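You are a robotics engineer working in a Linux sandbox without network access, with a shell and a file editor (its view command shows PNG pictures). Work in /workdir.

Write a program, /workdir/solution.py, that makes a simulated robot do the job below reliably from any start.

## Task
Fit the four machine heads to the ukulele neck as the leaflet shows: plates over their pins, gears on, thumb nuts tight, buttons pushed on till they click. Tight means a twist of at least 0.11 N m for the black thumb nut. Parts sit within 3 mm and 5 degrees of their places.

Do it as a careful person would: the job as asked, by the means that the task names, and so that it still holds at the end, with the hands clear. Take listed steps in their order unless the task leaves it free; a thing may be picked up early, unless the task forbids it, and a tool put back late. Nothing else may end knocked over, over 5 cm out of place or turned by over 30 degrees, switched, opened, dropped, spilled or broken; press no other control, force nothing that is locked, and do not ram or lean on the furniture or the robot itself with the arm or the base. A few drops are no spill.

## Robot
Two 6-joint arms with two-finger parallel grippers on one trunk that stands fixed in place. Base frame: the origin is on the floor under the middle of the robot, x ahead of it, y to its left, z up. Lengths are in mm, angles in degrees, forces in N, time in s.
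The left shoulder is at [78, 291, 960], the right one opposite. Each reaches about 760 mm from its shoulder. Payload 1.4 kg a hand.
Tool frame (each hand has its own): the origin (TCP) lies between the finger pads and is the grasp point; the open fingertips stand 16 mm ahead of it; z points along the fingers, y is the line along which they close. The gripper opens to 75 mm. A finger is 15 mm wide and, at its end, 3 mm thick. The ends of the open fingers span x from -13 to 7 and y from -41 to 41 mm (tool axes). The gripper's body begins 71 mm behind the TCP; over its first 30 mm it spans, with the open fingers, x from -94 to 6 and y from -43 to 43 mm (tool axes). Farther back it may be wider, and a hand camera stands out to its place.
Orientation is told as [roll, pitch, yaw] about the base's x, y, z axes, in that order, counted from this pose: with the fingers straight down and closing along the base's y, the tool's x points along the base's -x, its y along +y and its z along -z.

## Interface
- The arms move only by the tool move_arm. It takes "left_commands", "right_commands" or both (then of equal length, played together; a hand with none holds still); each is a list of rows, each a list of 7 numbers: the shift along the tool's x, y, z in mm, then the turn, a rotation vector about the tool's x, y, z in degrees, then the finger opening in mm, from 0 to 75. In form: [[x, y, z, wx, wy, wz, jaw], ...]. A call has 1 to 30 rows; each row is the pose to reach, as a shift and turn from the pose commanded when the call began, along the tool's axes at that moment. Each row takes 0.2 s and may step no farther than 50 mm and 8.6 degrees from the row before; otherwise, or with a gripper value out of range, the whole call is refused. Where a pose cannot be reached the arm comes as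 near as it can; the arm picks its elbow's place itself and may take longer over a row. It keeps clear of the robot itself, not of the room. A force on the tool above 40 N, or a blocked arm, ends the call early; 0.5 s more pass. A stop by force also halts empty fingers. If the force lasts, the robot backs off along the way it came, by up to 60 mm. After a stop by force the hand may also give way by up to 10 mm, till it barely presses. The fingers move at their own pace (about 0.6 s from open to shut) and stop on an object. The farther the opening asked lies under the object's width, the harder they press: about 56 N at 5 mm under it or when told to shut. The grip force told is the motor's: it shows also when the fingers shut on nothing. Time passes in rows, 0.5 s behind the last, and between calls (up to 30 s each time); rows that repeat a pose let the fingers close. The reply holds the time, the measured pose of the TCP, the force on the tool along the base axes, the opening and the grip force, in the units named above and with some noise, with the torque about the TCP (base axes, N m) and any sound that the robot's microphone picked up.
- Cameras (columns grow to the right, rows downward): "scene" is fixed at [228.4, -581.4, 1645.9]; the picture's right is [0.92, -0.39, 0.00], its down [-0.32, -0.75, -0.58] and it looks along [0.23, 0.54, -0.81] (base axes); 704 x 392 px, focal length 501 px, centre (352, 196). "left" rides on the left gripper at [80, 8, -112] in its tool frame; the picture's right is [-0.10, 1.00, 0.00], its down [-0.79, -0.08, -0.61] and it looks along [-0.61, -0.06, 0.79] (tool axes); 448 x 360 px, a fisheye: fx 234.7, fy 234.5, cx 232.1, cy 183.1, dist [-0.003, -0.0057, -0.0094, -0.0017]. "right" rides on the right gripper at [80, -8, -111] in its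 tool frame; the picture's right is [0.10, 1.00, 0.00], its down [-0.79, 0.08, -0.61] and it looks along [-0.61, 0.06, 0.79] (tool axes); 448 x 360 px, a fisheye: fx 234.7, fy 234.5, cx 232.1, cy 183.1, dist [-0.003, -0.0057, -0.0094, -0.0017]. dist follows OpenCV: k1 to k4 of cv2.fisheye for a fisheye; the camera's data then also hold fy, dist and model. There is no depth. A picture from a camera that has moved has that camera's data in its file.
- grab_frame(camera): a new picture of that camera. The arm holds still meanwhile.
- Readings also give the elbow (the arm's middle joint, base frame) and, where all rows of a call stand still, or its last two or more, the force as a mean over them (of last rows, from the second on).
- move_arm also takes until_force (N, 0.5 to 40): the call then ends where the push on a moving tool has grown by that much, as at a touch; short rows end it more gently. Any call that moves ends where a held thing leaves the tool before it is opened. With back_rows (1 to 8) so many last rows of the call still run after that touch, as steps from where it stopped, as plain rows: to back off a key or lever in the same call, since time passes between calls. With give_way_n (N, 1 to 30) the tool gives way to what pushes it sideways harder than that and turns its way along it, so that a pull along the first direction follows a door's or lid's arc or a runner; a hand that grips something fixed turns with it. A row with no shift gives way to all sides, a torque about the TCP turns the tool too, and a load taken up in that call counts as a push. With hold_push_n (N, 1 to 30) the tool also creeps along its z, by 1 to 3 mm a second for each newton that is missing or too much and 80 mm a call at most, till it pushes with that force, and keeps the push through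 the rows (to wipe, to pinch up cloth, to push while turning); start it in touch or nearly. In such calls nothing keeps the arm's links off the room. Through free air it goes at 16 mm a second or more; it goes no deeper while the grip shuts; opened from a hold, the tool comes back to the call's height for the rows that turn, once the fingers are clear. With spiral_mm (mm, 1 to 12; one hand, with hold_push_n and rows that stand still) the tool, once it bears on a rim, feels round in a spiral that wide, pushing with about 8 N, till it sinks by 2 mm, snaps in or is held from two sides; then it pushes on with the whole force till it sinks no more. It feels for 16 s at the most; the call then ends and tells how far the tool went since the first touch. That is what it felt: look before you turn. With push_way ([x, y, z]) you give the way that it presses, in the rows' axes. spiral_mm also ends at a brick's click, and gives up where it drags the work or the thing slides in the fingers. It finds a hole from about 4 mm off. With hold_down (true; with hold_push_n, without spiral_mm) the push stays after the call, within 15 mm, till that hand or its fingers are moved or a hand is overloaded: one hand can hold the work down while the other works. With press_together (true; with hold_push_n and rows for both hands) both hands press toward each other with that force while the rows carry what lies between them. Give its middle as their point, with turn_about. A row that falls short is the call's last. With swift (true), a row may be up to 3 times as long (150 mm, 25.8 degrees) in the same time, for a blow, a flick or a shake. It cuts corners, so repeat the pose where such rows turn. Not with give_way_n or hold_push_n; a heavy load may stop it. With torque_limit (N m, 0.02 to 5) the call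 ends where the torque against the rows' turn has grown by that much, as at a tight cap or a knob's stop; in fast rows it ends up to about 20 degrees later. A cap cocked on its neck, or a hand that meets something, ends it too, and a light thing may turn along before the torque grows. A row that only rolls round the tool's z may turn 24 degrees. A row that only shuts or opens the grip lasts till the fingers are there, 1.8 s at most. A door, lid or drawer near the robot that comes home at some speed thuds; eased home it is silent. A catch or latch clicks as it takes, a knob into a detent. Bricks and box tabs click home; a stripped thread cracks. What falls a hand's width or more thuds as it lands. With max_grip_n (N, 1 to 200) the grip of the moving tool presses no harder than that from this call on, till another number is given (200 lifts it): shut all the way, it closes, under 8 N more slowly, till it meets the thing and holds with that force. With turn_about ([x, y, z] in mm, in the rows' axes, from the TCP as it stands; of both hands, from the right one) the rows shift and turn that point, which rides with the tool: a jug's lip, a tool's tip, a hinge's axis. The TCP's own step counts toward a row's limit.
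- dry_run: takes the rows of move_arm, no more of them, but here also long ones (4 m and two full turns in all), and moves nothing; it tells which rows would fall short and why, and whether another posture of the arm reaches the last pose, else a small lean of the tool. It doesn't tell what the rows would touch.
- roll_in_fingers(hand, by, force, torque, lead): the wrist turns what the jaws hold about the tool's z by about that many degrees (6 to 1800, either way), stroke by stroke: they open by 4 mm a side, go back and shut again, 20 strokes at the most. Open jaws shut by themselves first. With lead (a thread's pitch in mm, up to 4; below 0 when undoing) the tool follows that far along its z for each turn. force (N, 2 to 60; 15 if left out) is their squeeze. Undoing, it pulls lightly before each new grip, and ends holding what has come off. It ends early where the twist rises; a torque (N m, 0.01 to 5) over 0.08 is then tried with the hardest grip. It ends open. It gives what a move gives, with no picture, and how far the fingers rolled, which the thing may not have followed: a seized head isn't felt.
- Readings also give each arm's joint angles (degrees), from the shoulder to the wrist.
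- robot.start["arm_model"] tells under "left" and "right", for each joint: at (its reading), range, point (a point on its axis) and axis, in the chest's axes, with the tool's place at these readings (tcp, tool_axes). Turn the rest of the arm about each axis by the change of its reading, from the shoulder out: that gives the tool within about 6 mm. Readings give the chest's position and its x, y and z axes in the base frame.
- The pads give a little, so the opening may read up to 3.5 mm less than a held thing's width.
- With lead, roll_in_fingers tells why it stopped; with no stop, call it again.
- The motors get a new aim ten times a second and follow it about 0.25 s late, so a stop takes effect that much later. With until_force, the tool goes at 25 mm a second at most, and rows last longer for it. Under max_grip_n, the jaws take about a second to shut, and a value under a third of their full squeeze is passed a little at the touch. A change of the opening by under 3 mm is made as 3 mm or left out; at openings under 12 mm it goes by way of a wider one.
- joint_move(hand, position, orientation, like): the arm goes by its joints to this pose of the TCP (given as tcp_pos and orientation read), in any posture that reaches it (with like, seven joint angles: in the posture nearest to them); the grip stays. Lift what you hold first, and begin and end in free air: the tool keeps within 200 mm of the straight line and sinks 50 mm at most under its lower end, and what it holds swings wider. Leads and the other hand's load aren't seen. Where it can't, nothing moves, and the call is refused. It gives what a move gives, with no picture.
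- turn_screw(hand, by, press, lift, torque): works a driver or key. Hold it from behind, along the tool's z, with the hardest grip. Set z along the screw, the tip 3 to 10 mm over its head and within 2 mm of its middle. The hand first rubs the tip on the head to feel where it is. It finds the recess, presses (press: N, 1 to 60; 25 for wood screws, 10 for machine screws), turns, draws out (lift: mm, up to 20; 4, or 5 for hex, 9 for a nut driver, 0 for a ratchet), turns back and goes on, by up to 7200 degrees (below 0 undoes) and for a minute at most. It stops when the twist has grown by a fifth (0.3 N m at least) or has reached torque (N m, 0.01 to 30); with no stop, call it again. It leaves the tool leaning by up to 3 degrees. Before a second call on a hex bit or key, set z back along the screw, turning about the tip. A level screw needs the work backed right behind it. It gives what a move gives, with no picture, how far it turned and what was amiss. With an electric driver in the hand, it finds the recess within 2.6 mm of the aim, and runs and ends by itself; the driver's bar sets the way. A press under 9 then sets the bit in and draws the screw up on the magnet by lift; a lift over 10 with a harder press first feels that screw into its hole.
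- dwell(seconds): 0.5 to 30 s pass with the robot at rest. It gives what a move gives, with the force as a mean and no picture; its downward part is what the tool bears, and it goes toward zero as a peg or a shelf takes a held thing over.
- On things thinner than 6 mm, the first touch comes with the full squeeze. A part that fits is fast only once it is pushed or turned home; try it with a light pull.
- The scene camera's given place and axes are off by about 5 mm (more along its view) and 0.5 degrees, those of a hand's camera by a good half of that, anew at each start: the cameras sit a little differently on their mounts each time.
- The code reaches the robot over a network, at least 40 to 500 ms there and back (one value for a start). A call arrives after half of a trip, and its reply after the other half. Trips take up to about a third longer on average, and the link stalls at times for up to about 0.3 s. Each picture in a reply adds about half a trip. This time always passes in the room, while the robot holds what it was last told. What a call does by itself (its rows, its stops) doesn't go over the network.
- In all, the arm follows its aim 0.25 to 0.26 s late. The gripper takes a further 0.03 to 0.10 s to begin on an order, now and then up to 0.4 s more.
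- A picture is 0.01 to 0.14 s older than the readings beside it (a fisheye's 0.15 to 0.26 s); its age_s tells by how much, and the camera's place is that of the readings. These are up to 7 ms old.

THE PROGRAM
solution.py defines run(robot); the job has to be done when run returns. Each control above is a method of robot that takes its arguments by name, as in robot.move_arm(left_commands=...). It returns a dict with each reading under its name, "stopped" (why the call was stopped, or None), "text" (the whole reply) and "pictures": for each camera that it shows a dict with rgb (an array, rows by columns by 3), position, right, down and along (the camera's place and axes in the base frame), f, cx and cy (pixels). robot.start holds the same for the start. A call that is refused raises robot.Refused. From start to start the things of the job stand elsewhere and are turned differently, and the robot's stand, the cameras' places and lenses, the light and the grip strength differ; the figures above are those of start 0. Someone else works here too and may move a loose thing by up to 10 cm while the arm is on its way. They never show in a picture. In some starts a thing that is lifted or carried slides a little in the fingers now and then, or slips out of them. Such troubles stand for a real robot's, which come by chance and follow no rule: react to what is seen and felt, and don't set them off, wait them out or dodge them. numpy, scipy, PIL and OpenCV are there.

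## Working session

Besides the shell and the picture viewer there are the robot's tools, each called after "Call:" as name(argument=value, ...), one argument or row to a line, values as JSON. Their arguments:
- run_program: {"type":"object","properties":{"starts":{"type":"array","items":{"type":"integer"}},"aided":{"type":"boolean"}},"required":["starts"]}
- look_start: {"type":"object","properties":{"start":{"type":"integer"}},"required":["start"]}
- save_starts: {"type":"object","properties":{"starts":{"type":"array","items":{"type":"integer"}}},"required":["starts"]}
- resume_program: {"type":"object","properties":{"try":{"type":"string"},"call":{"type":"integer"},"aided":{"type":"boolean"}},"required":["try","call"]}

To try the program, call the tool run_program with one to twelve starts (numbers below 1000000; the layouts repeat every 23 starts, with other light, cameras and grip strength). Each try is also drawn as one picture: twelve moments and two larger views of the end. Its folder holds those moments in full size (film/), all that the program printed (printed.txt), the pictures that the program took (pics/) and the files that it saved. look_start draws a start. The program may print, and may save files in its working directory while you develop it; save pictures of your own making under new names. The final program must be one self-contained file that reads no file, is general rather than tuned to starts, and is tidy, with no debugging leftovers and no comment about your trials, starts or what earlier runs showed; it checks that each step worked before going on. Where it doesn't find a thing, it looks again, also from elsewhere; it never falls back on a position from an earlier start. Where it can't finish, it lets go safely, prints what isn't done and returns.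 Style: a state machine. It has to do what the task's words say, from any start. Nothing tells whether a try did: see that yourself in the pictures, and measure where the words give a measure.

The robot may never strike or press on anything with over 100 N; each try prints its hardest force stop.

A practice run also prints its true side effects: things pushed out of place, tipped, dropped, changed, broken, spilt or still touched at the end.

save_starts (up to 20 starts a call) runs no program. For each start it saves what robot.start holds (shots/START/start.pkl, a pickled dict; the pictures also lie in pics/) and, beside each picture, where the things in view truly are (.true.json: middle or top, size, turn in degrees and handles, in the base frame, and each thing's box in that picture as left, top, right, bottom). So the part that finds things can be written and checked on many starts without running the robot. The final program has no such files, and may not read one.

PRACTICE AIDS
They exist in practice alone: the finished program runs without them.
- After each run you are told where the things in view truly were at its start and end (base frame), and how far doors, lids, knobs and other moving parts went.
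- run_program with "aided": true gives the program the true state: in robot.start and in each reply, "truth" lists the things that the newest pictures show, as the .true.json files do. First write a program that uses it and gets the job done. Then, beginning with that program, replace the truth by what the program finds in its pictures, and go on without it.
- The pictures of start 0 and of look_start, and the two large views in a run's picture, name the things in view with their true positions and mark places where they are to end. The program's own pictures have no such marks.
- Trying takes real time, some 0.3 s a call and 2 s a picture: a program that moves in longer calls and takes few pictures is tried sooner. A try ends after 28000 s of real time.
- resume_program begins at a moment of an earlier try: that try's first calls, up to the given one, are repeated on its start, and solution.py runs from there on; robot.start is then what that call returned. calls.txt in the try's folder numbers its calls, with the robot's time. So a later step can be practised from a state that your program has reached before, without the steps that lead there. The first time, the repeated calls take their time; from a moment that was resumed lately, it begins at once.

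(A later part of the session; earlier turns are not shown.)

```bash
cd /workdir && grep "PLAN\|TROUBLE\|FOUND\|SLIDE\|AFTER\|RAKE\|SURVEYED\|excess" runs/037_start44/notes.txt | cut -c1-330
```

```text
[57 t=168] SURVEYED ('nut', 1.0, 642.0, 139.0) ('button', 1.0, 439.0, -65.0) ('button', 1.0, 448.0, 163.0) ('button', 1.0, 329.0, -105.0) ('button', 0.99, 380.0, -17.0) ('nut', 0.98, 489.0, -116.0) ('nut', 0.98, 492.0, -185.0) ('gear', 0.95, 321.0, -199.0) ('gear', 0.93, 588.0, -115.0) ('gear', 0.93, 544.0, 84.0) ('plate', 0.81,
[57 t=168] PLAN nut aside [ 489.15 -116.45  741.48] right 30.0 45.0 False 22.49 7.84 [321.    -9.   736.48] 0 0
[58 t=201] TROUBLE the right arm ended early: stopped in row 12 (right hand): the force on the tool passed its limit at 40 N (the readings are from after the stop); the commanded pose is now the measured one
[60 t=206] PLAN nut aside [ 489.15 -116.45  741.48] right 30.0 45.0 False 29.62 14.97 [321.    -9.   736.48] 0 0
[65 t=219] TROUBLE the right arm ended early: stopped in row 7 (right hand): the force on the tool passed its limit at 41 N (the readings are from after the stop); the commanded pose is now the measured one
[81 t=262] FOUND ('nut', 1.0, 495.0, -184.0) ('nut', 0.87, 491.0, -116.0)
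[81 t=262] PLAN nut aside [ 491.15 -115.86  743.78] left 202.5 -20.0 False 14.01 14.01 nip 10.0 4.5
[89 t=319] TROUBLE the fingers do not get round the thumb nut
[107 t=371] FOUND ('nut', 1.0, 494.0, -184.0) ('nut', 0.84, 491.0, -116.0)
[107 t=371] SLIDE [ 588.47 -114.95  743.75] 24.42 [ 18.12 -67.61   0.  ] [4.45 4.45 0.  ]
[125 t=446] FOUND ('gear', 0.82, 591.0, -114.0)
[125 t=446] SLIDE [ 590.72 -114.01  744.27] 28.51 [ 12.94 -48.3    0.  ] [4.45 4.45 0.  ]
[134 t=491] PLAN gear aside [ 594.83 -161.75  752.85] right 0.0 20.0 False 35.71 21.18 [348.    39.   740.65] 0 0
[150 t=539] FOUND ('gear', 0.7, 601.0, -162.0)
[150 t=539] PLAN gear aside [ 601.31 -161.56  744.79] right 7.5 22.0 False 17.25 17.25 nip 0.0 0.0
[168 t=602] FOUND ('gear', 0.82, 604.0, -160.0)
[168 t=602] PLAN gear aside [ 604.38 -159.91  744.66] right 7.5 20.0 False 23.15 23.15 nip 0.0 0.0
[174 t=628] TROUBLE the fingers do not get round the brass gear
[190 t=673] FOUND ('gear', 0.7, 601.0, -161.0)
[190 t=673] PLAN plate 0 [ 406.48 -130.86  746.8 ] right 0.0 20.0 True 6.9 3.13 [517.43  -5.35 790.53] 0 0
[215 t=732] AFTER plate [ 0.35 -0.11  0.16  0.    0.9  -0.59]
[215 t=732] PLAN plate 1 [ 429.92 -210.79  747.55] right 0.0 10.0 True 6.67 2.3 [517.21 -73.69 791.32] 0 0
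[235 t=779] AFTER plate [-0.03  0.08 -0.03  0.12  0.34 -0.58]
[235 t=779] PLAN plate 2 [ 414.64 -354.32  747.62] right 0.0 10.0 False 20.37 2.35 [356.16  68.74 741.47] 0 0
[249 t=821] PLAN plate 2 [353.41  56.17 747.69] left 180.0 30.0 True 11.71 3.97 [562.9   -6.08 791.45] 0 0
[271 t=877] AFTER plate [-0.51 -0.32  0.39  0.05 -0.71  0.71]
[271 t=877] PLAN plate 3 [ 452.43 -283.27  748.29] right 0.0 15.0 False 20.23 3.31 [ 418.   -149.25  742.14] 0 0
[286 t=922] PLAN plate 3 [ 414.47 -138.5   748.34] right 180.0 25.0 True 10.1 3.66 [563.15 -73.73 792.11] 0 0
[309 t=978] AFTER plate [-0.61  0.09  0.36 -0.1  -0.28  0.18]
[309 t=978] PLAN gear 0 [ 320.92 -199.22  746.53] left 285.0 25.0 True 7.93 3.55 [517.21  -6.57 794.37] 0 0
[332 t=1043] AFTER gear [ 0.43 -0.04  0.07 -0.02  0.17 -0.  ]
[332 t=1043] PLAN gear 1 [427.44  -0.65 746.43] right 60.0 15.0 True 6.39 2.72 [517.29 -74.53 794.29] 0 0
[354 t=1098] AFTER gear [-0.03  0.06  0.04 -0.1  -0.22  0.  ]
[354 t=1098] PLAN gear 2 [543.65  84.49 746.58] left 270.0 35.0 True 13.05 5.27 [563.27  -6.51 794.46] 0 0
[378 t=1158] AFTER gear [ 0.16  0.09  0.06 -0.03  0.19  0.  ]
[378 t=1158] SLIDE [ 601.13 -161.27  746.83] 12.37 [  7.76 -28.98   0.  ] [0.  6.3 0. ]
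[388 t=1201] PLAN gear 3 [ 610.56 -190.99  746.83] right 0.0 30.0 True 23.45 17.32 [562.93 -74.28 794.73] 0 0
[397 t=1230] FOUND ('gear', 0.89, 610.0, -190.0)
[397 t=1230] PLAN gear 3 [ 610.47 -189.69  746.89] right 30.0 22.0 False 11.27 11.27 nip 5.0 0.0
[412 t=1280] PLAN gear 3 [ 438.87 -225.22  747.14] right 30.0 30.0 True 10.26 4.12 [562.9  -74.3  795.05] 0 0
[431 t=1324] AFTER gear [-0.17 -0.04  0.06  0.1   0.1   0.  ]
[431 t=1324] PLAN nut 0 [427.04  54.81 748.03] right 0.0 20.0 True 6.46 3.13 [516.79  -6.06 802.91] 0 0
[452 t=1381] AFTER nut [-0.11 -0.07  6.1  -0.   -0.06  0.  ]
[559 t=1711] PLAN nut 1 [641.9  139.48 747.48] left 345.0 30.0 True 8.82 4.58 [516.88 -74.09 802.45] 0 0
[583 t=1770] AFTER nut [ 0.02 -0.14  5.6  -3.12 -4.74 -0.  ]
[647 t=1968] PLAN nut 2 [ 494.23 -183.8   747.33] right 0.0 45.0 True 12.74 6.87 [562.54  -5.79 802.39] 0 0
[667 t=2022] AFTER nut [ 0.18  0.01  6.12 -0.02  0.06  0.  ]
[800 t=2383] PLAN nut 3 [ 491.   -115.63  746.96] right 60.0 48.0 False 22.33 22.33 nip 0.0 -3.0
[806 t=2421] TROUBLE the fingers came down on top of something
[821 t=2464] FOUND ('nut', 0.99, 490.0, -118.0)
[821 t=2464] PLAN nut 3 [ 490.33 -117.59  747.03] right 60.0 50.0 False 23.89 23.89 nip 0.0 -3.0
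[827 t=2502] TROUBLE the right arm ended early: stopped in row 12 (right hand): the force on the tool passed its limit at 42 N (the readings are from after the stop); the commanded pose is now the measured one
[843 t=2546] FOUND ('nut', 1.0, 490.0, -117.0)
[843 t=2546] PLAN nut 3 [ 489.74 -117.19  747.08] right 0.0 46.0 False 26.06 26.06 nip 10.0 -1.5
[848 t=2586] TROUBLE the right arm ended early: stopped in row 7 (right hand): the force on the tool passed its limit at 42 N (the readings are from after the stop); the commanded pose is now the measured one
[863 t=2628] FOUND ('nut', 0.97, 490.0, -117.0)
[863 t=2628] PLAN nut 3 [ 489.75 -116.75  747.12] left 202.5 -28.0 False 28.58 28.58 nip 10.0 3.0
[870 t=2681] TROUBLE the fingers came down on top of something
[888 t=2735] FOUND ('nut', 1.0, 490.0, -118.0)
[888 t=2735] PLAN nut 3 [ 489.56 -117.61  748.46] right 60.0 50.0 False 30.58 30.58 nip 0.0 -1.5
[894 t=2782] TROUBLE the right arm ended early: stopped in row 14 (right hand): the force on the tool passed its limit at 41 N (the readings are from after the stop); the commanded pose is now the measured one
```

View /workdir/runs/037_start44/film.png

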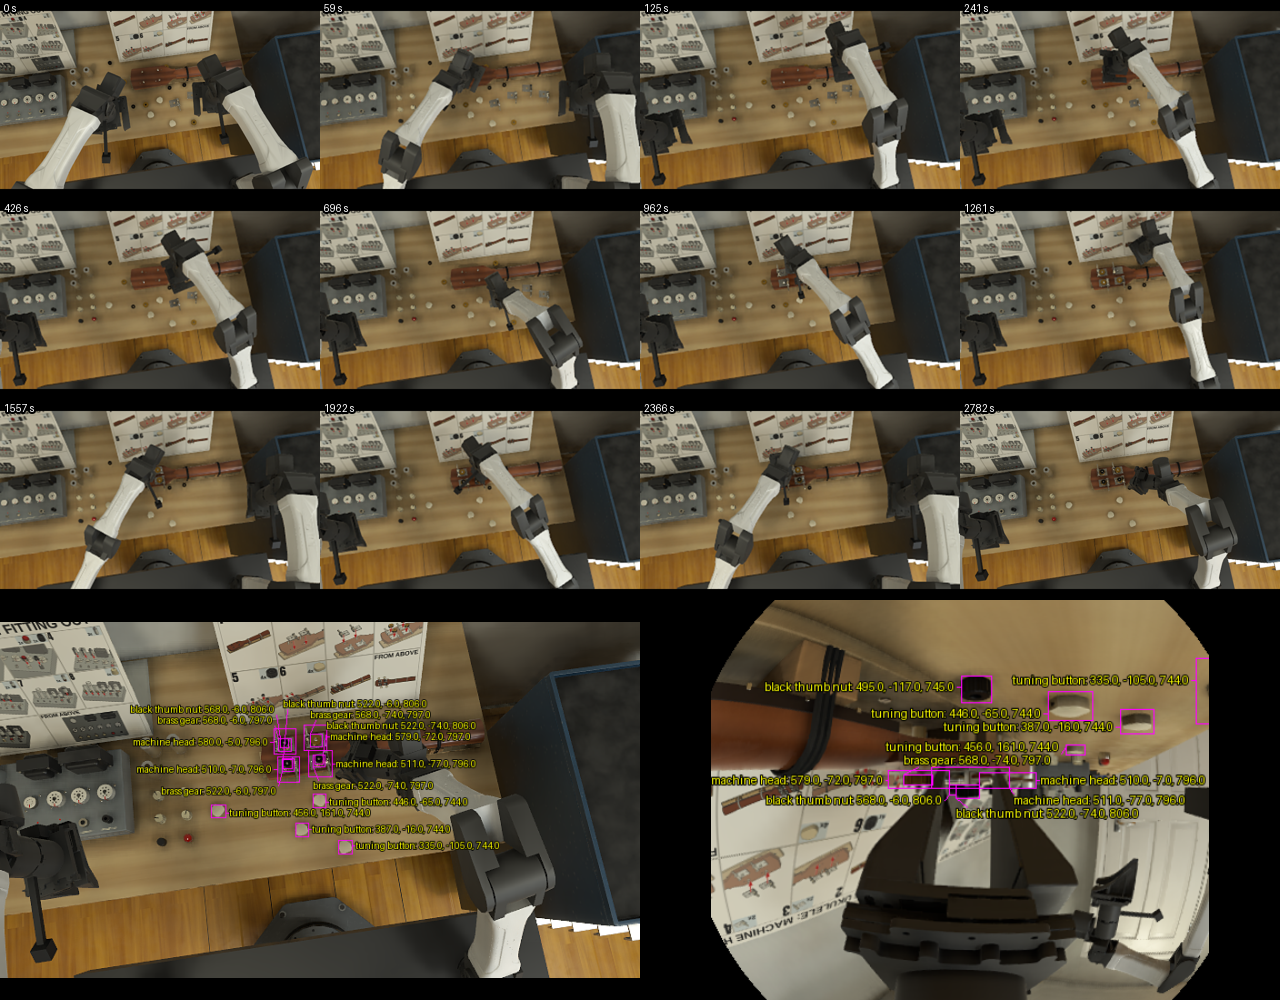

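```bash
cd /workdir && sed -n '/^\[57 /,/^\[108 /p' runs/037_start44/notes.txt | cut -c1-220 | head -120; cat dev/t31.py
```

```text
[57 t=168]   see neck ok sup 1.00 n 142 sur 1.4 [ 0.82 -1.22 -1.14  0.11 -0.25  0.01]
[57 t=168] leaflet [ 98.09 -80.   -49.8   -0.    -0.     0.6 ] 361.3296
[57 t=168] SURVEYED ('nut', 1.0, 642.0, 139.0) ('button', 1.0, 439.0, -65.0) ('button', 1.0, 448.0, 163.0) ('button', 1.0, 329.0, -105.0) ('button', 0.99, 380.0, -17.0) ('nut', 0.98, 489.0, -116.0) ('nut', 0.98, 492.0, -
[57 t=168] STATE choose
[57 t=168] STATE make_room
[57 t=168] STATE choose
[57 t=168] STATE approach
[57 t=168] PLAN nut aside [ 489.15 -116.45  741.48] right 30.0 45.0 False 22.49 7.84 [321.    -9.   736.48] 0 0
[58 t=201] TROUBLE the right arm ended early: stopped in row 12 (right hand): the force on the tool passed its limit at 40 N (the readings are from after the stop); the commanded pose is now the measured one
[58 t=201] STATE recover
[60 t=206] STATE choose
[60 t=206] STATE approach
[60 t=206] PLAN nut aside [ 489.15 -116.45  741.48] right 30.0 45.0 False 29.62 14.97 [321.    -9.   736.48] 0 0
[62 t=213]   see neck ok sup 0.54 n 160 sur 1.3 [-3.06 -0.44  1.47 -0.05 -0.02  0.14]
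[62 t=213]   see nut ok sup 0.96 n 45 sur 0.8 [-0.45  0.21 -0.43  0.07  0.04  0.03]
[62 t=213] confirm nut 0.98 0.71 [ 0.28  0.2   0.    0.    0.   -0.  ] True
[62 t=213] STATE pick
[64 t=216]   see neck ok sup 0.54 n 162 sur 1.4 [ 0.8  -0.31 -0.75  0.02  0.16 -0.05]
[64 t=216]   see nut ok sup 0.87 n 46 sur 1.0 [ 0.5  -0.   -0.33  0.05  0.01  0.03]
[65 t=219] TROUBLE the right arm ended early: stopped in row 7 (right hand): the force on the tool passed its limit at 41 N (the readings are from after the stop); the commanded pose is now the measured one
[65 t=219] STATE recover
[67 t=224] STATE find_again
[69 t=228]   see neck ok sup 0.78 n 211 sur 1.0 [0.19 0.18 0.57 0.18 0.06 0.05]
[71 t=234]   see neck ok sup 0.82 n 207 sur 0.7 [ 0.53  0.15  0.49  0.05 -0.17 -0.09]
[74 t=242]   see neck ok sup 0.95 n 226 sur 1.7 [ 0.61  0.51  0.27  0.21  0.21 -0.3 ]
[76 t=247]   see neck ok sup 0.95 n 133 sur 0.9 [-0.03 -0.32 -0.26  0.09  0.15 -0.13]
[78 t=251]   see neck ok sup 0.91 n 172 sur 1.9 [ 0.92 -0.34 -0.55  0.1   0.01 -0.31]
[81 t=262]   see neck ok sup 0.96 n 134 sur 1.4 [ 0.25  0.29  0.06 -0.17  0.26 -0.34]
[81 t=262] FOUND ('nut', 1.0, 495.0, -184.0) ('nut', 0.87, 491.0, -116.0)
[81 t=262] STATE choose
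[81 t=262] STATE approach
[81 t=262] PLAN nut aside [ 491.15 -115.86  743.78] left 202.5 -20.0 False 14.01 14.01 nip 10.0 4.5
[85 t=307]   see neck ok sup 0.88 n 130 sur 3.3 [-4.37  3.09 -1.13 -0.02 -0.58  0.46]
[85 t=307] STATE pick
[87 t=310]   see neck ok sup 0.83 n 102 sur 1.4 [-0.83 -0.07 -0.21  0.14  0.19  0.09]
[87 t=310]   see nut ok sup 0.90 n 20 sur 0.6 [-1.03  2.02 -0.03  0.01 -0.01  0.05]
[88 t=315] touch 0.21
[89 t=319] pick off [ 1.22  3.44 -2.84 -0.32 -0.16 -0.41]
[89 t=319] TROUBLE the fingers do not get round the thumb nut
[89 t=319] STATE recover
[91 t=324] STATE find_again
[95 t=338]   see neck ok sup 0.88 n 216 sur 0.6 [-0.04  0.33  0.4   0.08  0.    0.1 ]
[97 t=343]   see neck ok sup 0.85 n 207 sur 1.1 [ 0.62 -0.26  0.13  0.12 -0.17 -0.19]
[100 t=352]   see neck ok sup 0.91 n 225 sur 1.4 [ 0.56  0.52  1.38  0.09 -0.03 -0.05]
[102 t=357]   see neck ok sup 0.95 n 135 sur 1.0 [-0.92 -0.5  -0.87 -0.03  0.21 -0.04]
[104 t=363]   see neck ok sup 0.98 n 131 sur 1.2 [-1.12 -0.54 -0.19 -0.15  0.08  0.18]
[107 t=371]   see neck ok sup 0.96 n 132 sur 1.1 [ 0.38 -0.03  0.21 -0.02  0.14 -0.25]
[107 t=371] FOUND ('nut', 1.0, 494.0, -184.0) ('nut', 0.84, 491.0, -116.0)
[107 t=371] STATE choose
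[107 t=371] STATE approach
[107 t=371] SLIDE [ 588.47 -114.95  743.75] 24.42 [ 18.12 -67.61   0.  ] [4.45 4.45 0.  ]
[107 t=371] STATE slide_out
[110 t=402]   see neck ok sup 0.56 n 208 sur 1.2 [-1.14  0.03 -1.23  0.01  0.19  0.08]
[110 t=402] STATE find_again
[112 t=407]   see neck ok sup 0.84 n 216 sur 1.6 [-0.05  1.22  1.19  0.08 -0.1   0.25]
[114 t=413]   see neck ok sup 0.90 n 207 sur 0.8 [ 0.47 -0.09 -0.11  0.11 -0.06 -0.13]
[117 t=421]   see neck ok sup 0.94 n 226 sur 0.8 [-0.41  0.47  0.43  0.05  0.09 -0.02]
[119 t=426]   see neck ok sup 0.96 n 116 sur 1.0 [-0.26 -1.06 -0.66 -0.05  0.1  -0.  ]
[122 t=437]   see neck ok sup 0.92 n 91 sur 1.0 [-1.02  0.58 -0.08 -0.03  0.03  0.23]
[125 t=446]   see neck ok sup 0.94 n 147 sur 1.4 [-1.17 -1.12 -1.73 -0.23  0.1   0.08]
[125 t=446] FOUND ('gear', 0.82, 591.0, -114.0)
[125 t=446] STATE choose
[125 t=446] STATE approach
[125 t=446] SLIDE [ 590.72 -114.01  744.27] 28.51 [ 12.94 -48.3    0.  ] [4.45 4.45 0.  ]
[125 t=446] STATE slide_out
[127 t=473]   see neck ok sup 0.62 n 112 sur 1.9 [-1.25  0.88  0.64 -0.08  0.08  0.25]
[130 t=484] poke [4.85 3.97 6.3 ] [4.45 4.45 0.  ] [ 0.7 -0.7  3.2]
[131 t=487] slid [ 12.64 -51.09  -0.  ] [ 12.94 -48.3    0.  ] [-4.8 -0.3  2.9]
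[134 t=491]   see neck ok sup 0.80 n 72 sur 0.7 [ 0.01 -0.4  -0.62 -0.07  0.    0.  ]
[134 t=491]   see gear ok sup 0.86 n 43 sur 0.9 [-1.37  5.08  0.13 -0.01 -0.02  0.06]
[134 t=491] confirm gear 0.88 0.69 [-7.08 -1.16  0.    0.    0.   10.01] False
[134 t=491] STATE choose
[134 t=491] STATE approach
[134 t=491] PLAN gear aside [ 594.83 -161.75  752.85] right 0.0 20.0 False 35.71 21.18 [348.    39.   740.65] 0 0
[136 t=501]   see neck ok sup 0.60 n 130 sur 1.1 [-0.16  0.57 -0.66  0.   -0.    0.07]
[136 t=501] STATE find_again
[138 t=505]   see neck ok sup 0.89 n 216 sur 0.7 [ 0.07  0.2   0.52  0.02 -0.02  0.06]
[140 t=511]   see neck ok sup 0.92 n 208 sur 1.7 [ 1.01 -0.64 -0.7   0.09 -0.04 -0.24]
[143 t=519]   see neck ok sup 0.96 n 226 sur 1.1 [-0.34  0.65  0.77  0.11  0.04 -0.08]
[145 t=525]   see neck NO sup 0.58 n 26 sur 0.8 [-1.03  0.3  -0.27 -0.    0.1   0.09]
[148 t=534]   see neck ok sup 0.99 n 128 sur 0.9 [-0.34  0.64  0.81  0.05  0.07  0.02]
[150 t=539]   see neck ok sup 0.81 n 53 sur 0.7 [ 0.61 -0.67 -0.09  0.02  0.01 -0.15]
[150 t=539] FOUND ('gear', 0.7, 601.0, -162.0)
[150 t=539] STATE choose
[150 t=539] STATE approach
[150 t=539] PLAN gear aside [ 601.31 -161.56  744.79] right 7.5 22.0 False 17.25 17.25 nip 0.0 0.0
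[153 t=558]   see neck ok sup 0.48 n 101 sur 0.6 [-0.11 -0.13 -0.64 -0.04  0.02  0.01]
[153 t=558] STATE find_again
[155 t=562]   see neck ok sup 0.86 n 216 sur 1.0 [-0.21  0.7   0.63  0.07 -0.02  0.1 ]
[157 t=568]   see neck ok sup 0.83 n 207 sur 0.7 [ 0.46  0.08  0.59  0.02 -0.12  0.03]
[160 t=576]   see neck ok sup 0.95 n 226 sur 1.0 [ 0.04  0.09  0.27  0.06  0.07 -0.17]
[162 t=582]   see neck ok sup 0.93 n 60 sur 1.1 [-0.77  1.08  0.5   0.07  0.04  0.18]
[165 t=593]   see neck ok sup 0.90 n 105 sur 0.4 [-0.21  0.03 -0.32  0.01  0.04  0.04]
[168 t=602]   see neck ok sup 0.91 n 146 sur 1.4 [-1.32 -0.55 -1.43 -0.22  0.12  0.11]
[168 t=602] FOUND ('gear', 0.82, 604.0, -160.0)
[168 t=602] STATE choose
[168 t=602] STATE approach
[168 t=602] PLAN gear aside [ 604.38 -159.91  744.66] right 7.5 20.0 False 23.15 23.15 nip 0.0 0.0
[170 t=617]   see neck ok sup 0.49 n 101 sur 0.4 [-0.07  0.1  -0.15 -0.05 -0.02  0.05]
[170 t=617] STATE pick
[172 t=620]   see neck NO sup 0.40 n 83 sur 1.0 [ 0.3   0.35  0.47  0.07 -0.04 -0.07]
[173 t=625] touch -1.2
[174 t=628] pick off [-3.01 -0.05 -2.07 -0.11 -0.37  0.03]
[174 t=628] TROUBLE the fingers do not get round the brass gear
[174 t=628] STATE recover
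[176 t=633] STATE find_again
[178 t=638]   see neck ok sup 0.86 n 216 sur 1.0 [ 0.28  0.28  0.81  0.1  -0.06  0.06]
[180 t=643]   see neck ok sup 0.92 n 208 sur 1.0 [-0.05  0.5  -0.24  0.15  0.01 -0.11]
[183 t=652]   see neck ok sup 0.94 n 226 sur 1.0 [ 0.12 -0.45  0.09  0.1   0.07 -0.14]
[185 t=657]   see neck ok sup 0.90 n 62 sur 0.8 [-1.02 -0.12 -0.55 -0.04  0.12  0.08]
[187 t=661]   see neck ok sup 0.89 n 81 sur 0.5 [-0.34  0.44 -0.2   0.02  0.04  0.08]
[190 t=673]   see neck ok sup 0.93 n 131 sur 1.2 [ 0.66 -0.47  0.56 -0.01  0.05 -0.23]
[190 t=673] FOUND ('gear', 0.7, 601.0, -161.0)
[190 t=673] STATE choose
[190 t=673] STATE approach
[190 t=673] PLAN plate 0 [ 406.48 -130.86  746.8 ] right 0.0 20.0 True 6.9 3.13 [517.43  -5.35 790.53] 0 0
[193 t=683]   see neck ok sup 0.93 n 55 sur 1.6 [-0.72  1.69  0.77  0.04 -0.06  0.3 ]
[193 t=683]   see plate ok sup 0.91 n 138 sur 0.9 [ 1.63  1.69 -0.09  0.05  0.07 -0.41]
[193 t=683] confirm plate 0.91 0.54 [ 0.11  0.04  0.    0.    0.   -0.13] True
[193 t=683] STATE pick
from replay import *
n=int(sys.argv[2]);side=sys.argv[3]
r,T=replay(sys.argv[1],lambda r:Job(r).run(),n);shop=r.shop;arm=shop.arms[SIDES.index(side)]
pickle.dump(dict(start=r.start,arms={k:shop.belief.mean[shop.belief.blocks[k]] for k in SIDES} if 0 else None),open('/tmp/x.pkl','wb'))
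exec(open('dev/t17.py').read().split("shop=r.shop\n")[1].split("ims=")[0])
for k in range(n-3,n+1):
    q=r.log[k-1][2]
    if side+'_force' in q: print(k,r.log[k-1][0],q[side+'_tcp_pos'],q[side+'_force'],q[side+'_wrist_torque'],q.get(side+'_mean force'))
arm.model.note(r.log[n-2][2],arm.aim) if 0 else 0
print('pose',arm.pose[:3,3],'bench',shop.bench.pose[2,3],'neck',shop.neck.pose[:3,3],yaw_of(shop.neck.pose));print(arm.pose[:3,:3])
b=hand_balls(arm.gap);P=carry(arm.pose,b[:,:3])
H=shop.heights.distance(P)-b[:,3];N=shop.from_neck(P)-b[:,3];D=shop.distances(P)-b[:,3]
for nm,v in (('heights',H),('neck',N),('dist',D)):
    for i in np.argsort(v)[:4]: print(nm,v[i].round(1),b[i],P[i].round())
im=draw(shop,*arm.pose[:2,3].round(),200);S=600;z=S/400
for p,bb in zip(P,b): cv2.circle(im,(int(S/2-(p[1]-arm.pose[1,3])*z),int(S/2-(p[0]-arm.pose[0,3])*z)),int(bb[3]*z),(255,255,255) if p[2]-bb[3]<830 else (120,120,120),1)
sheet([im],1)
```

```bash
cd /workdir && cat dev/src/70_shop.py dev/src/65_room.py
```

```text
class Shop:
    """What is known about the bench and both arms, with the means to look and to move safely."""

    def __init__(self, robot):
        self.robot, self.belief = robot, Filter()
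        self.arms = [Arm(robot, self.belief, side) for side in SIDES]
        self.bench_colours = {side: [np.array([0.2, 0.44, 4.8])] for side in SIDES}
        self.bench = self.neck = self.leaflet = self.heights = None
        self.parts, self.landmarks, self.survey, self.misses, self.fitted = [], [], [], [], set()
        self.random = np.random.default_rng(0)

    def other(self, arm):
        return self.arms[1 - self.arms.index(arm)]

    def nearest_first(self, place):
        return sorted(self.arms, key=lambda arm: np.linalg.norm(arm.linkage.foot - place))

    def loose(self, kinds, trust=0.4):
        return [part for part in self.parts if part.kind in kinds and part.parent is self.bench and part.trust > trust]

    def fitted_parts(self, kind):
        return [part for part in self.parts if part.kind == kind and part.parent is self.neck]

    def part_at(self, place, kind):
        distances = {part: np.linalg.norm(part.middle - place) for part in self.parts if part.parent is self.bench or part.kind == kind}
        return min((part for part in distances if distances[part] < 20), key=distances.get, default=None)

    def on_headstock(self, points):
        local = carry(inverse(self.neck.pose), points)
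        return (self.beside_neck(points) < 0) & (local[..., 1] > -100) & (local[..., 2] > -15)

    def on_bench(self, part):
        return part.parent is self.bench and not self.on_headstock(part.middle)

    # ---- looking

    def look(self, arm):
        """Take a picture and set the hand's pose right by the neck and the gears on it, if they show."""
        data = self.robot.grab_frame(camera=arm.side)["pictures"][arm.side]
        colours = self.bench_colours[arm.side]
        leeway = np.array([0.025, 0.045, 0.35]) if len(colours) > 6 else np.inf
        picture = Picture(data, np.median(colours[-1:] if len(colours) < 3 else colours[1:16], axis=0), leeway)
        colours.append(picture.bench_colour)
        view = View(picture, arm)
        view.anchored = self.neck is not None and self.measure(view, self.neck, 0.45, 40)
        near = [part for part in self.landmarks if np.linalg.norm(part.middle - view.camera[:3, 3]) < 220]
        view.anchored |= sum(self.measure(view, part, 0.65, 25) for part in near) > 1
        return view

    def tracker(self, view, shape, thing=None):
        into = inverse(view.camera)
        screens = [(view.fingers, into @ view.model.pose_at(view.q)), (PLATFORM, into)]
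        screens += [(other.shape, into @ other.pose) for other in [self.neck, self.leaflet] + self.parts
                    if other is not None and other is not thing]
        return Tracker(view.picture, shape, screens)

    def measure(self, view, thing, support=0.5, count=12, slack=None):
        """Correct the estimates by a thing's outline. False if the picture doesn't bear it out.

        The slack tells how far the thing may have shifted since it was last seen."""
        shapes, least_rise = {self.bench: (LYING_SHAPES, 0.62), self.neck: (SEATED_SHAPES, -1)}.get(thing.parent, (LIFTED_SHAPES, 0.5))
        edgewise = thing.kind == "gear" and unit((inverse(thing.pose) @ view.camera)[:3, 3])[2] < least_rise
        shape = thing.shape if thing.is_tipped or edgewise else shapes.get(thing.kind, thing.shape)
        return self.take_in(self.tracker(view, shape, thing), thing, support, count, slack,
                            lambda x: inverse(view.cameras(x)) @ thing.poses(x))

    def shows(self, view, thing):
        """Whether enough of a thing's outline should be in a view."""
        return len(self.tracker(view, thing.shape, thing).outline(inverse(view.camera) @ thing.pose)[0]) >= 25

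    def measure_fingers(self, view):
        return self.take_in(Tracker(view.picture, view.fingers, []), None, 0.6, 40, None,
                            lambda x: inverse(view.cameras(x)) @ view.model.true_poses(x, view.q))

    def take_in(self, tracker, thing, support, count, slack, function):
        expected, slope = self.belief.linearise(function)
        cov = slope @ self.belief.cov @ slope.T
        sighting, shifted = tracker.find(expected, cov), False
        if slack is not None:
            wide = cov + np.diag(np.square(slack))
            other = tracker.find(expected, wide)
            shifted = (other.support > sighting.support + np.interp(other.support, (0.5, 0.7), (0.4, 0.15))
                       or other.support > 0.8 and other.snugness > sighting.snugness + 0.12)
            if shifted:
                sighting, cov = other, wide
        off = twist_of(inverse(expected) @ sighting.pose)
        surprise = np.sqrt(off @ np.linalg.solve(cov + 1e-3 * np.eye(6), off))
        good = sighting.support >= support and sighting.count >= count and surprise < 7
        trace("sight", (thing.kind if thing else "fingers") + "*" * bool(shifted), tracker, sighting, off, cov, surprise, good)  # dev
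        if good:
            if shifted:
                self.belief.loosen(thing, slack)
            self.belief.update(function, sighting.pose, sighting.information, sighting.pull)
        return good

    def note_touch(self, thing, point, base, level):
        """A point of a hand or of what it holds rests at a level of the bench's or the neck's frame."""
        def place(x):
            return frame(carry(inverse(base.poses(x)) @ thing.poses(x), point))

        seen = place(self.belief.mean)
        trace("touch", seen[2, 3] - level)  # dev
        seen[2, 3] = level
        self.belief.update(place, seen, np.diag([0, 0, 1 / 0.4 ** 2, 0, 0, 0]), np.zeros(6))

    # ---- keeping clear

    def distances(self, points):
        """From points to the nearest obstacle but the arms, the bench's top, the neck and the loose parts."""
        found = [box_distance(points, PLATFORM.corners.min(0), PLATFORM.corners.max(0)) - 8]
        if self.leaflet is not None:
            local = carry(inverse(self.leaflet.pose @ spin(1, 30)), points)
            found.append(box_distance(local, (0, -210, -100), (150, 210, 297)))
        if self.heights is not None:
            found.append(self.heights.distance(points))
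        return np.min(found, axis=0)

    def beside_neck(self, points):
        """How far points lie beside the neck and its cradle, seen from above."""
        local = carry(inverse(self.neck.pose), points)[..., :2]
        head = (local @ HEADSTOCK_SIDES[:, :2].T + HEADSTOCK_SIDES[:, 2]).max(-1)
        return np.minimum(head, box_distance(local, *CRADLE))

    def from_neck(self, points, coming=()):
        """From points to the bench, the neck and its posts, and to the shafts and buttons that it has or that are coming."""
        local, beside = carry(inverse(self.neck.pose), points), self.beside_neck(points)
        over, posts = local[..., 2] - 4 * (local[..., 1] < -100), np.array((36, 45, 21) if self.fitted or coming else (27, 38, 18))
        found = [np.hypot(np.maximum(beside, 0), np.maximum(over, 0)) + np.minimum(np.maximum(beside, over), 0),
                 box_distance(local, -posts, posts), local[..., 2] + NECK_HEIGHT]
        for seat in range(len(SEATS)):
            on_shaft = carry(inverse(SEATS[seat]), local) - (0, SHAFT_Y, SHAFT_Z)
            for kind, corners in (("plate", [(SHAFT_END, -6, -6), (0, 6, 6)]), ("button", [(-57, -14, -5), (-30, 14, 5)])):
                if kind in coming or (kind, seat) in self.fitted:
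                    found.append(box_distance(on_shaft, *corners))
        return np.min(found, axis=0)

    def from_parts(self, points, skipped):
        """From points to the loose parts."""
        room = np.inf
        for part in self.parts:
            if part not in skipped and part.parent is self.bench:
                local = carry(inverse(part.pose), points)
                room = np.minimum(room, box_distance(local, part.shape.corners.min(0), part.shape.corners.max(0)))
        return room

    def is_roofed(self, part, poses, coming):
        """For each pose of a part on the bench, whether the headstock, a shaft or a button is over it."""
        points = carry(poses, part.shape.dots)
        points[..., 2] = self.neck.pose[2, 3] + SHAFT_Z
        return (self.beside_neck(points).min(-1) < -4) | (self.from_neck(points, coming).min(-1) < 2)

    def overlap(self, shape, pose):
        """How deep a shape at a pose would reach into the headstock or into what is fitted to it."""
        points = carry(pose, shape.dots)
        depths = [NECK.solids[0].depth(carry(inverse(raised(self.neck.pose, 1)), points))]
        for part in self.parts:
            if part.parent is self.neck:
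                depths += [solid.depth(carry(inverse(part.pose), points)) for solid in part.shape.body]
                depths += [solid.depth(carry(inverse(pose) @ part.pose, part.shape.dots)) for solid in shape.body]
        return np.concatenate(depths).max()

    def crowding(self, hands, gap, skip):
        """For each pose of a hand, whether the ends of its fingers meet something that stands on the headstock."""
        ends, met = carry(hands, grid((6.7, 1, -4), (-gap / 2 - 2, gap / 2 + 2), [15])), False
        for thing in [self.neck] + [part for part in self.parts if part.parent is self.neck and part is not skip]:
            local = carry(inverse(thing.pose), ends)
            for solid in thing.shape.solids:
                if solid.corners[:, 2].max() > 5:
                    met = met | (solid.depth(local) > -0.5).any(-1)
        return met

    def clearance(self, arm, q, gap, skip=None, working=False, coming=()):
        """The least room round the hand in each posture. At work, the fingers' ends may touch down."""
        balls = hand_balls(gap)
        if arm.held is not None and not working:
            load = carry(arm.held.seen_from(arm.model), arm.held.shape.dots)
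            balls = np.vstack([balls, np.pad(load, ((0, 0), (0, 1)))])
        points = carry(arm.model.pose_at(q), balls[:, :3])
        room = self.distances(points)
        if not working:
            other = self.other(arm)
            elbow, wrist, tool = other.linkage.links(other.model.q)
            for ball in (*np.linspace(elbow[:3, 3], wrist[:3, 3], 4), *carry(tool, [(-44, 0, -150), (-44, 0, -50), (60, 0, -115)])):
                room = np.minimum(room, np.linalg.norm(points - ball, axis=-1) - 85)
        shoulder = carry(frame(arm.linkage.foot) @ spin(2, q[..., 0]), (arm.linkage.offset, 0, 0))
        elbow, wrist = (link[..., :3, 3] for link in arm.linkage.links(q)[:2])
        for share, radius in ((-0.1, 75), (0.25, 55), (0.5, 50)):
            room = np.minimum(room, np.linalg.norm(points - (shoulder + share * (elbow - shoulder))[..., None, :], axis=-1) - radius)
        if self.neck is not None:
            below = self.from_neck(points, coming)
            if working:
                ends = points[..., :8, :]
                below[..., :8] = np.where(ends[..., 2] > self.neck.pose[2, 3] - 5, 99, self.beside_neck(ends))
            room = np.minimum(room, below)
        room = np.minimum(room, self.from_parts(points, [skip]))
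        forearm = self.distances(np.stack([wrist, (3 * wrist + elbow) / 4], -2)) - 50
        return np.minimum((room - balls[:, 3]).min(-1), forearm.min(-1))

    def travel(self, arm, goal, jaw=None, settle=True):
        """Go to a true pose of the hand, rising and drawing in as far as the way needs."""
        if self.clearance(arm, arm.model.q, arm.gap) < 2:
            arm.lift(25)
        start, end = arm.aimed_joints, arm.model.joints_for(arm.within_reach(goal))
        gap = max(arm.gap, jaw or 0)
        need = min(22.0, self.clearance(arm, np.array([start, end]), gap).min() - 1.5)
        routes = []
        for rise, draw in itertools.product((0, 30, 60, 100, 150, 220), (0, 40, 100)):
            top = min(arm.pose[2, 3], goal[2, 3]) + rise
            vias = [self.drawn_in(arm, q, top, draw) for q in (start, end)]
            stops = [start, *vias, end]
            route = np.concatenate([np.linspace(a, b, count) for a, b, count in zip(stops, stops[1:], (9, 24, 9))])
            if arm.linkage.spare(route).min() > min(3, arm.linkage.spare(np.array([start, end])).min() - 0.1):
                room = self.clearance(arm, route, gap)
                short = max(need - room.min(), 0) + max(22 - room[13:-13].min(), 0) * ramp(np.abs(end - start).max(), 5, 12)
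                routes.append((30 * short + rise + draw, stops[1:]))
                if short == 0 and draw == 0:
                    break
        if not routes:
            raise Trouble("no way leads there")
        arm.move(min(routes, key=lambda route: route[0])[1], jaw, settle)

    @staticmethod
    def drawn_in(arm, q, top, draw):
        pose = arm.linkage.pose(q)
        pose[:2, 3] -= draw * unit(pose[:2, 3] - arm.linkage.foot[:2])
        pose[2, 3] += max(top - arm.model.pose_at(q)[2, 3], 0)
        return arm.linkage.joints(pose)

    def park(self, arm):
        swing = 12 * np.sign(arm.linkage.foot[1])
        goal = lookout(arm, swing, 240, 50, 0)
        if np.linalg.norm(arm.pose[:3, 3] - goal[:3, 3]) > 30:
            self.travel(arm, goal, settle=False)


def hand_pose(place, heading, tilt, point=TIP):
    """The hand with a point of it at a place, the fingers leaning toward a heading and closing level."""
    return frame(place) @ spin(2, heading) @ spin(1, 180 - np.asarray(tilt, float)) @ frame(-np.asarray(point))


def lookout(arm, swing, out, up, tilt, turn=0):
    """A pose told from the arm's own shoulder."""
    place = carry(frame(arm.linkage.foot) @ spin(2, swing) @ frame(np.stack(np.broadcast_arrays(out, 0, up), -1)), (0, 0, 0))
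    return hand_pose(place, np.add(swing, turn), tilt, (0, 0, 0))


# ----------------------------------------------------------------------------------- the room

def box_distance(points, low, high):
    over = np.maximum(np.subtract(low, points), points - high)
    return np.linalg.norm(np.maximum(over, 0), axis=-1) + np.minimum(over.max(-1), 0)


def hand_balls(gap):
    """Balls (x, y, z, radius) that cover the hand; the first eight are the fingers' ends."""
    ends = [(5.5, 1.5, 15, 1.5), (-3, 1.5, 15, 1.5), (4, 3, 0, 3), (-16, 2.5, 0, 3)]
    roots = [(1, 6, -20, 6), (-35, 5, -20, 6), (-3, 10, -42, 10), (-32, 9, -42, 10), (-62, 8, -42, 10),
             (-5, 12, -62, 12), (-45, 12, -62, 12), (-83, 12, -62, 12)]
    ridges = [(4.5, 5.5, -10, 2), (4.5, 9.5, -21, 2), (4.5, 13.5, -31, 2), (4.5, 17, -41, 2), (-47, 5, -28, 3), (-72, 7, -44, 4)]
    fingers = [(x, way * (gap / 2 + y), z, r) for x, y, z, r in ends + roots + ridges for way in (-1, 1)]
    body = [(x, y, -86, 17) for x in (-10, -44, -78) for y in (-30, 30)]
    return np.array(fingers + body + [(-44, 0, -125, 34), (-44, 0, -170, 40), (30, 0, -140, 12), (86, 0, -119, 24)], float)


class Heights:
    """How high things stand on the bench, carved out of the views that show it bare.

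    Shiny things mirror the bench in their flanks, so up to some height a top alone counts too."""

    CELL, CORNER, CELLS = 3.0, np.array([0.0, -750.0]), (310, 500)
    LEVELS = np.array([4, 12, 22, 33, 44, 54, 64, 74, 95, 130, 180, 240.0])
    SHINY = 75
    excess = 0

    def __init__(self, shop):
        self.floor = shop.bench.pose[2, 3]
        self.cells = self.CORNER + self.CELL * grid(*map(np.arange, self.CELLS))
        standing = np.ones(len(self.cells), bool)
        beyond_platform = box_distance(self.cells, PLATFORM.corners.min(0)[:2], PLATFORM.corners.max(0)[:2]) > 45
        self.layers, self.known = [], self.under(shop.loose(KINDS, 0.6))
        for level in self.LEVELS:
            points = np.c_[self.cells, np.full(len(self.cells), self.floor + level)]
            seen, clear, bare = sum(self.votes(view, points[standing], shop) for view in shop.survey)
            if not self.layers:
                self.bare = ((bare >= 1) & (bare >= 0.7 * seen)).reshape(self.CELLS)
                _, patches, sizes, _ = cv2.connectedComponentsWithStats(
                    cv2.morphologyEx(self.bare.astype(np.uint8), cv2.MORPH_CLOSE, np.ones((15, 15), np.uint8)))
                self.top = (patches > 0) & (sizes[patches, cv2.CC_STAT_AREA] > 2000)
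            standing[standing] = (seen > 0) & (clear < 0.25 * seen)
            layer = standing & beyond_platform
            if 20 < level < self.SHINY:
                over = self.top.ravel() & beyond_platform
                layer[over] |= self.floating(shop, points[over])
            self.layers.append(cv2.morphologyEx(layer.reshape(self.CELLS).astype(np.uint8), cv2.MORPH_OPEN, np.ones((3, 3), np.uint8)))
        self.wall_in()

    def wall_in(self):
        """Beside the robot, furniture may stand unseen wherever the bench is not."""
        front, side = PLATFORM.corners.max(0)[:2] + 45
        beside = ((self.cells[:, 0] < front) & (np.abs(self.cells[:, 1]) > side)).reshape(self.CELLS)
        for layer in self.layers[4:]:
            layer[beside & ~self.top] = 1
        self.bare[0] = False
        self.leave_out([])

    def under(self, parts):
        near = [np.linalg.norm(self.cells - part.middle[:2], axis=1) < part.shape.radius + 7 for part in parts]
        return np.any(near + [np.zeros(len(self.cells), bool)], axis=0).reshape(self.CELLS)

    def behind(self, view, points):
        """Where the rays through the points meet the bench."""
        eye = view.camera[:3, 3]
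        return eye + (points - eye) * (eye[2] - self.floor) / np.maximum(eye[2] - points[:, 2:], 1)

    def votes(self, view, points, shop):
        """A view's votes, with the known parts counted as bare bench."""
        votes = view.votes(points, shop)
        return np.maximum(votes, votes[0] * self.at(self.known, self.behind(view, points)))

    def floating(self, shop, points):
        """Which points hide the bench from several views and lie in front of it in hardly any."""
        seen = clear = hiding = 0
        for view in shop.survey:
            votes = self.votes(view, points, shop)
            seen, clear = seen + votes[0], clear + votes[1]
            hiding = hiding + (votes[0] > votes[1]) * self.at(self.top, self.behind(view, points))
        return (hiding >= 2) & (seen >= 3) & (clear < 0.2 * seen)

    def leave_out(self, parts):
        """Parts are kept track of one by one, so their places count as bare here."""
        near = self.under(parts)
        self.bare |= near
        for layer in self.layers[:4]:
            layer[near] = 0
        self.distances = np.dstack([self.spread(1 - layer) for layer in self.layers])

    def spread(self, free):
        return np.minimum(cv2.distanceTransform(free.astype(np.uint8), cv2.DIST_L2, 5) * self.CELL, 300)

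    def at(self, table, points):
        index = np.clip(np.round((points[..., :2] - self.CORNER) / self.CELL), 0, np.subtract(self.CELLS, 1)).astype(int)
        return table[index[..., 0], index[..., 1]]

    def distance(self, points):
        tops = self.floor + np.append(self.LEVELS[1:], 300)
        return np.hypot(self.at(self.distances, points), np.maximum(points[..., 2:] - tops, 0)).min(-1) + self.excess


def unscreened(shop, eye, points, beyond=1.0, margin=2):
    """Which rays from the eye to the points, drawn out that many times, miss the platform, the neck and the leaflet."""
    free = np.ones(len(points), bool)
    for shape, pose, doubt in ((PLATFORM, np.eye(4), 12), (NECK, shop.neck.pose, 0), (LEAFLET, shop.leaflet.pose, 4)):
        into = inverse(pose)
        for solid in shape.body[:2]:
            free[free] = solid.entry(carry(into, eye), carry(into, points[free]), margin + doubt) > beyond
    return free


class View:
    """A picture with the readings that belong to it."""

    def __init__(self, picture, arm):
        self.picture, self.model, self.q = picture, arm.model, arm.model.q
        self.fingers = finger_shape(round(arm.gap, 1))

    def cameras(self, x):
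        return self.model.camera_poses(x, self.q)

    @property
    def camera(self):
        return self.cameras(self.model.belief.mean)

    def open_pixels(self):
        """Where the picture shows the room and not the hand."""
        pixels = grid(*map(np.arange, self.picture.size // 4)) * 4 + 1.5
        into = inverse(self.model.pose_at(self.q)) @ self.camera
        hidden = self.fingers.hides(into[:3, 3], carry(into, 400 * self.picture.rays(pixels)), 2.5)
        mask = (self.picture.shows(pixels) & ~hidden).reshape(self.picture.size // 4).T
        return cv2.resize(mask.astype(np.float32), self.picture.size.tolist(), interpolation=cv2.INTER_NEAREST)

    def colours(self, points):
        """The colours that the picture has at points of the room, and which of them it shows."""
        pixels = self.picture.project(carry(inverse(self.camera), points))
        return sample(self.picture.colour, pixels), sample(self.open_pixels, pixels) > 0.5

    def detail(self):
        """The picture's small dark and light marks."""
        bright = self.picture.colour[..., 2]
        marks = np.clip(cv2.GaussianBlur(bright, (0, 0), 1.2) - cv2.GaussianBlur(bright, (0, 0), 6), -0.2, 0.2)
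        return marks * cv2.erode(self.open_pixels, np.ones((13, 13), np.uint8))

    def votes(self, points, shop):
        """For each point: seen; seen in front of the bench or the floor; seen in front of the bench."""
        colour, shown = self.colours(points)
        shown &= np.linalg.norm(points - self.camera[:3, 3], axis=1) < 650
        shown[shown] = unscreened(shop, self.camera[:3, 3], points[shown], 3)
        bare = likeness("bench", colour) > 0.5
        floor = (colour[:, 0] > 0.1) & (colour[:, 1] > 0.15)
        return np.array([shown, shown & (bare | floor), shown & bare], int)
```

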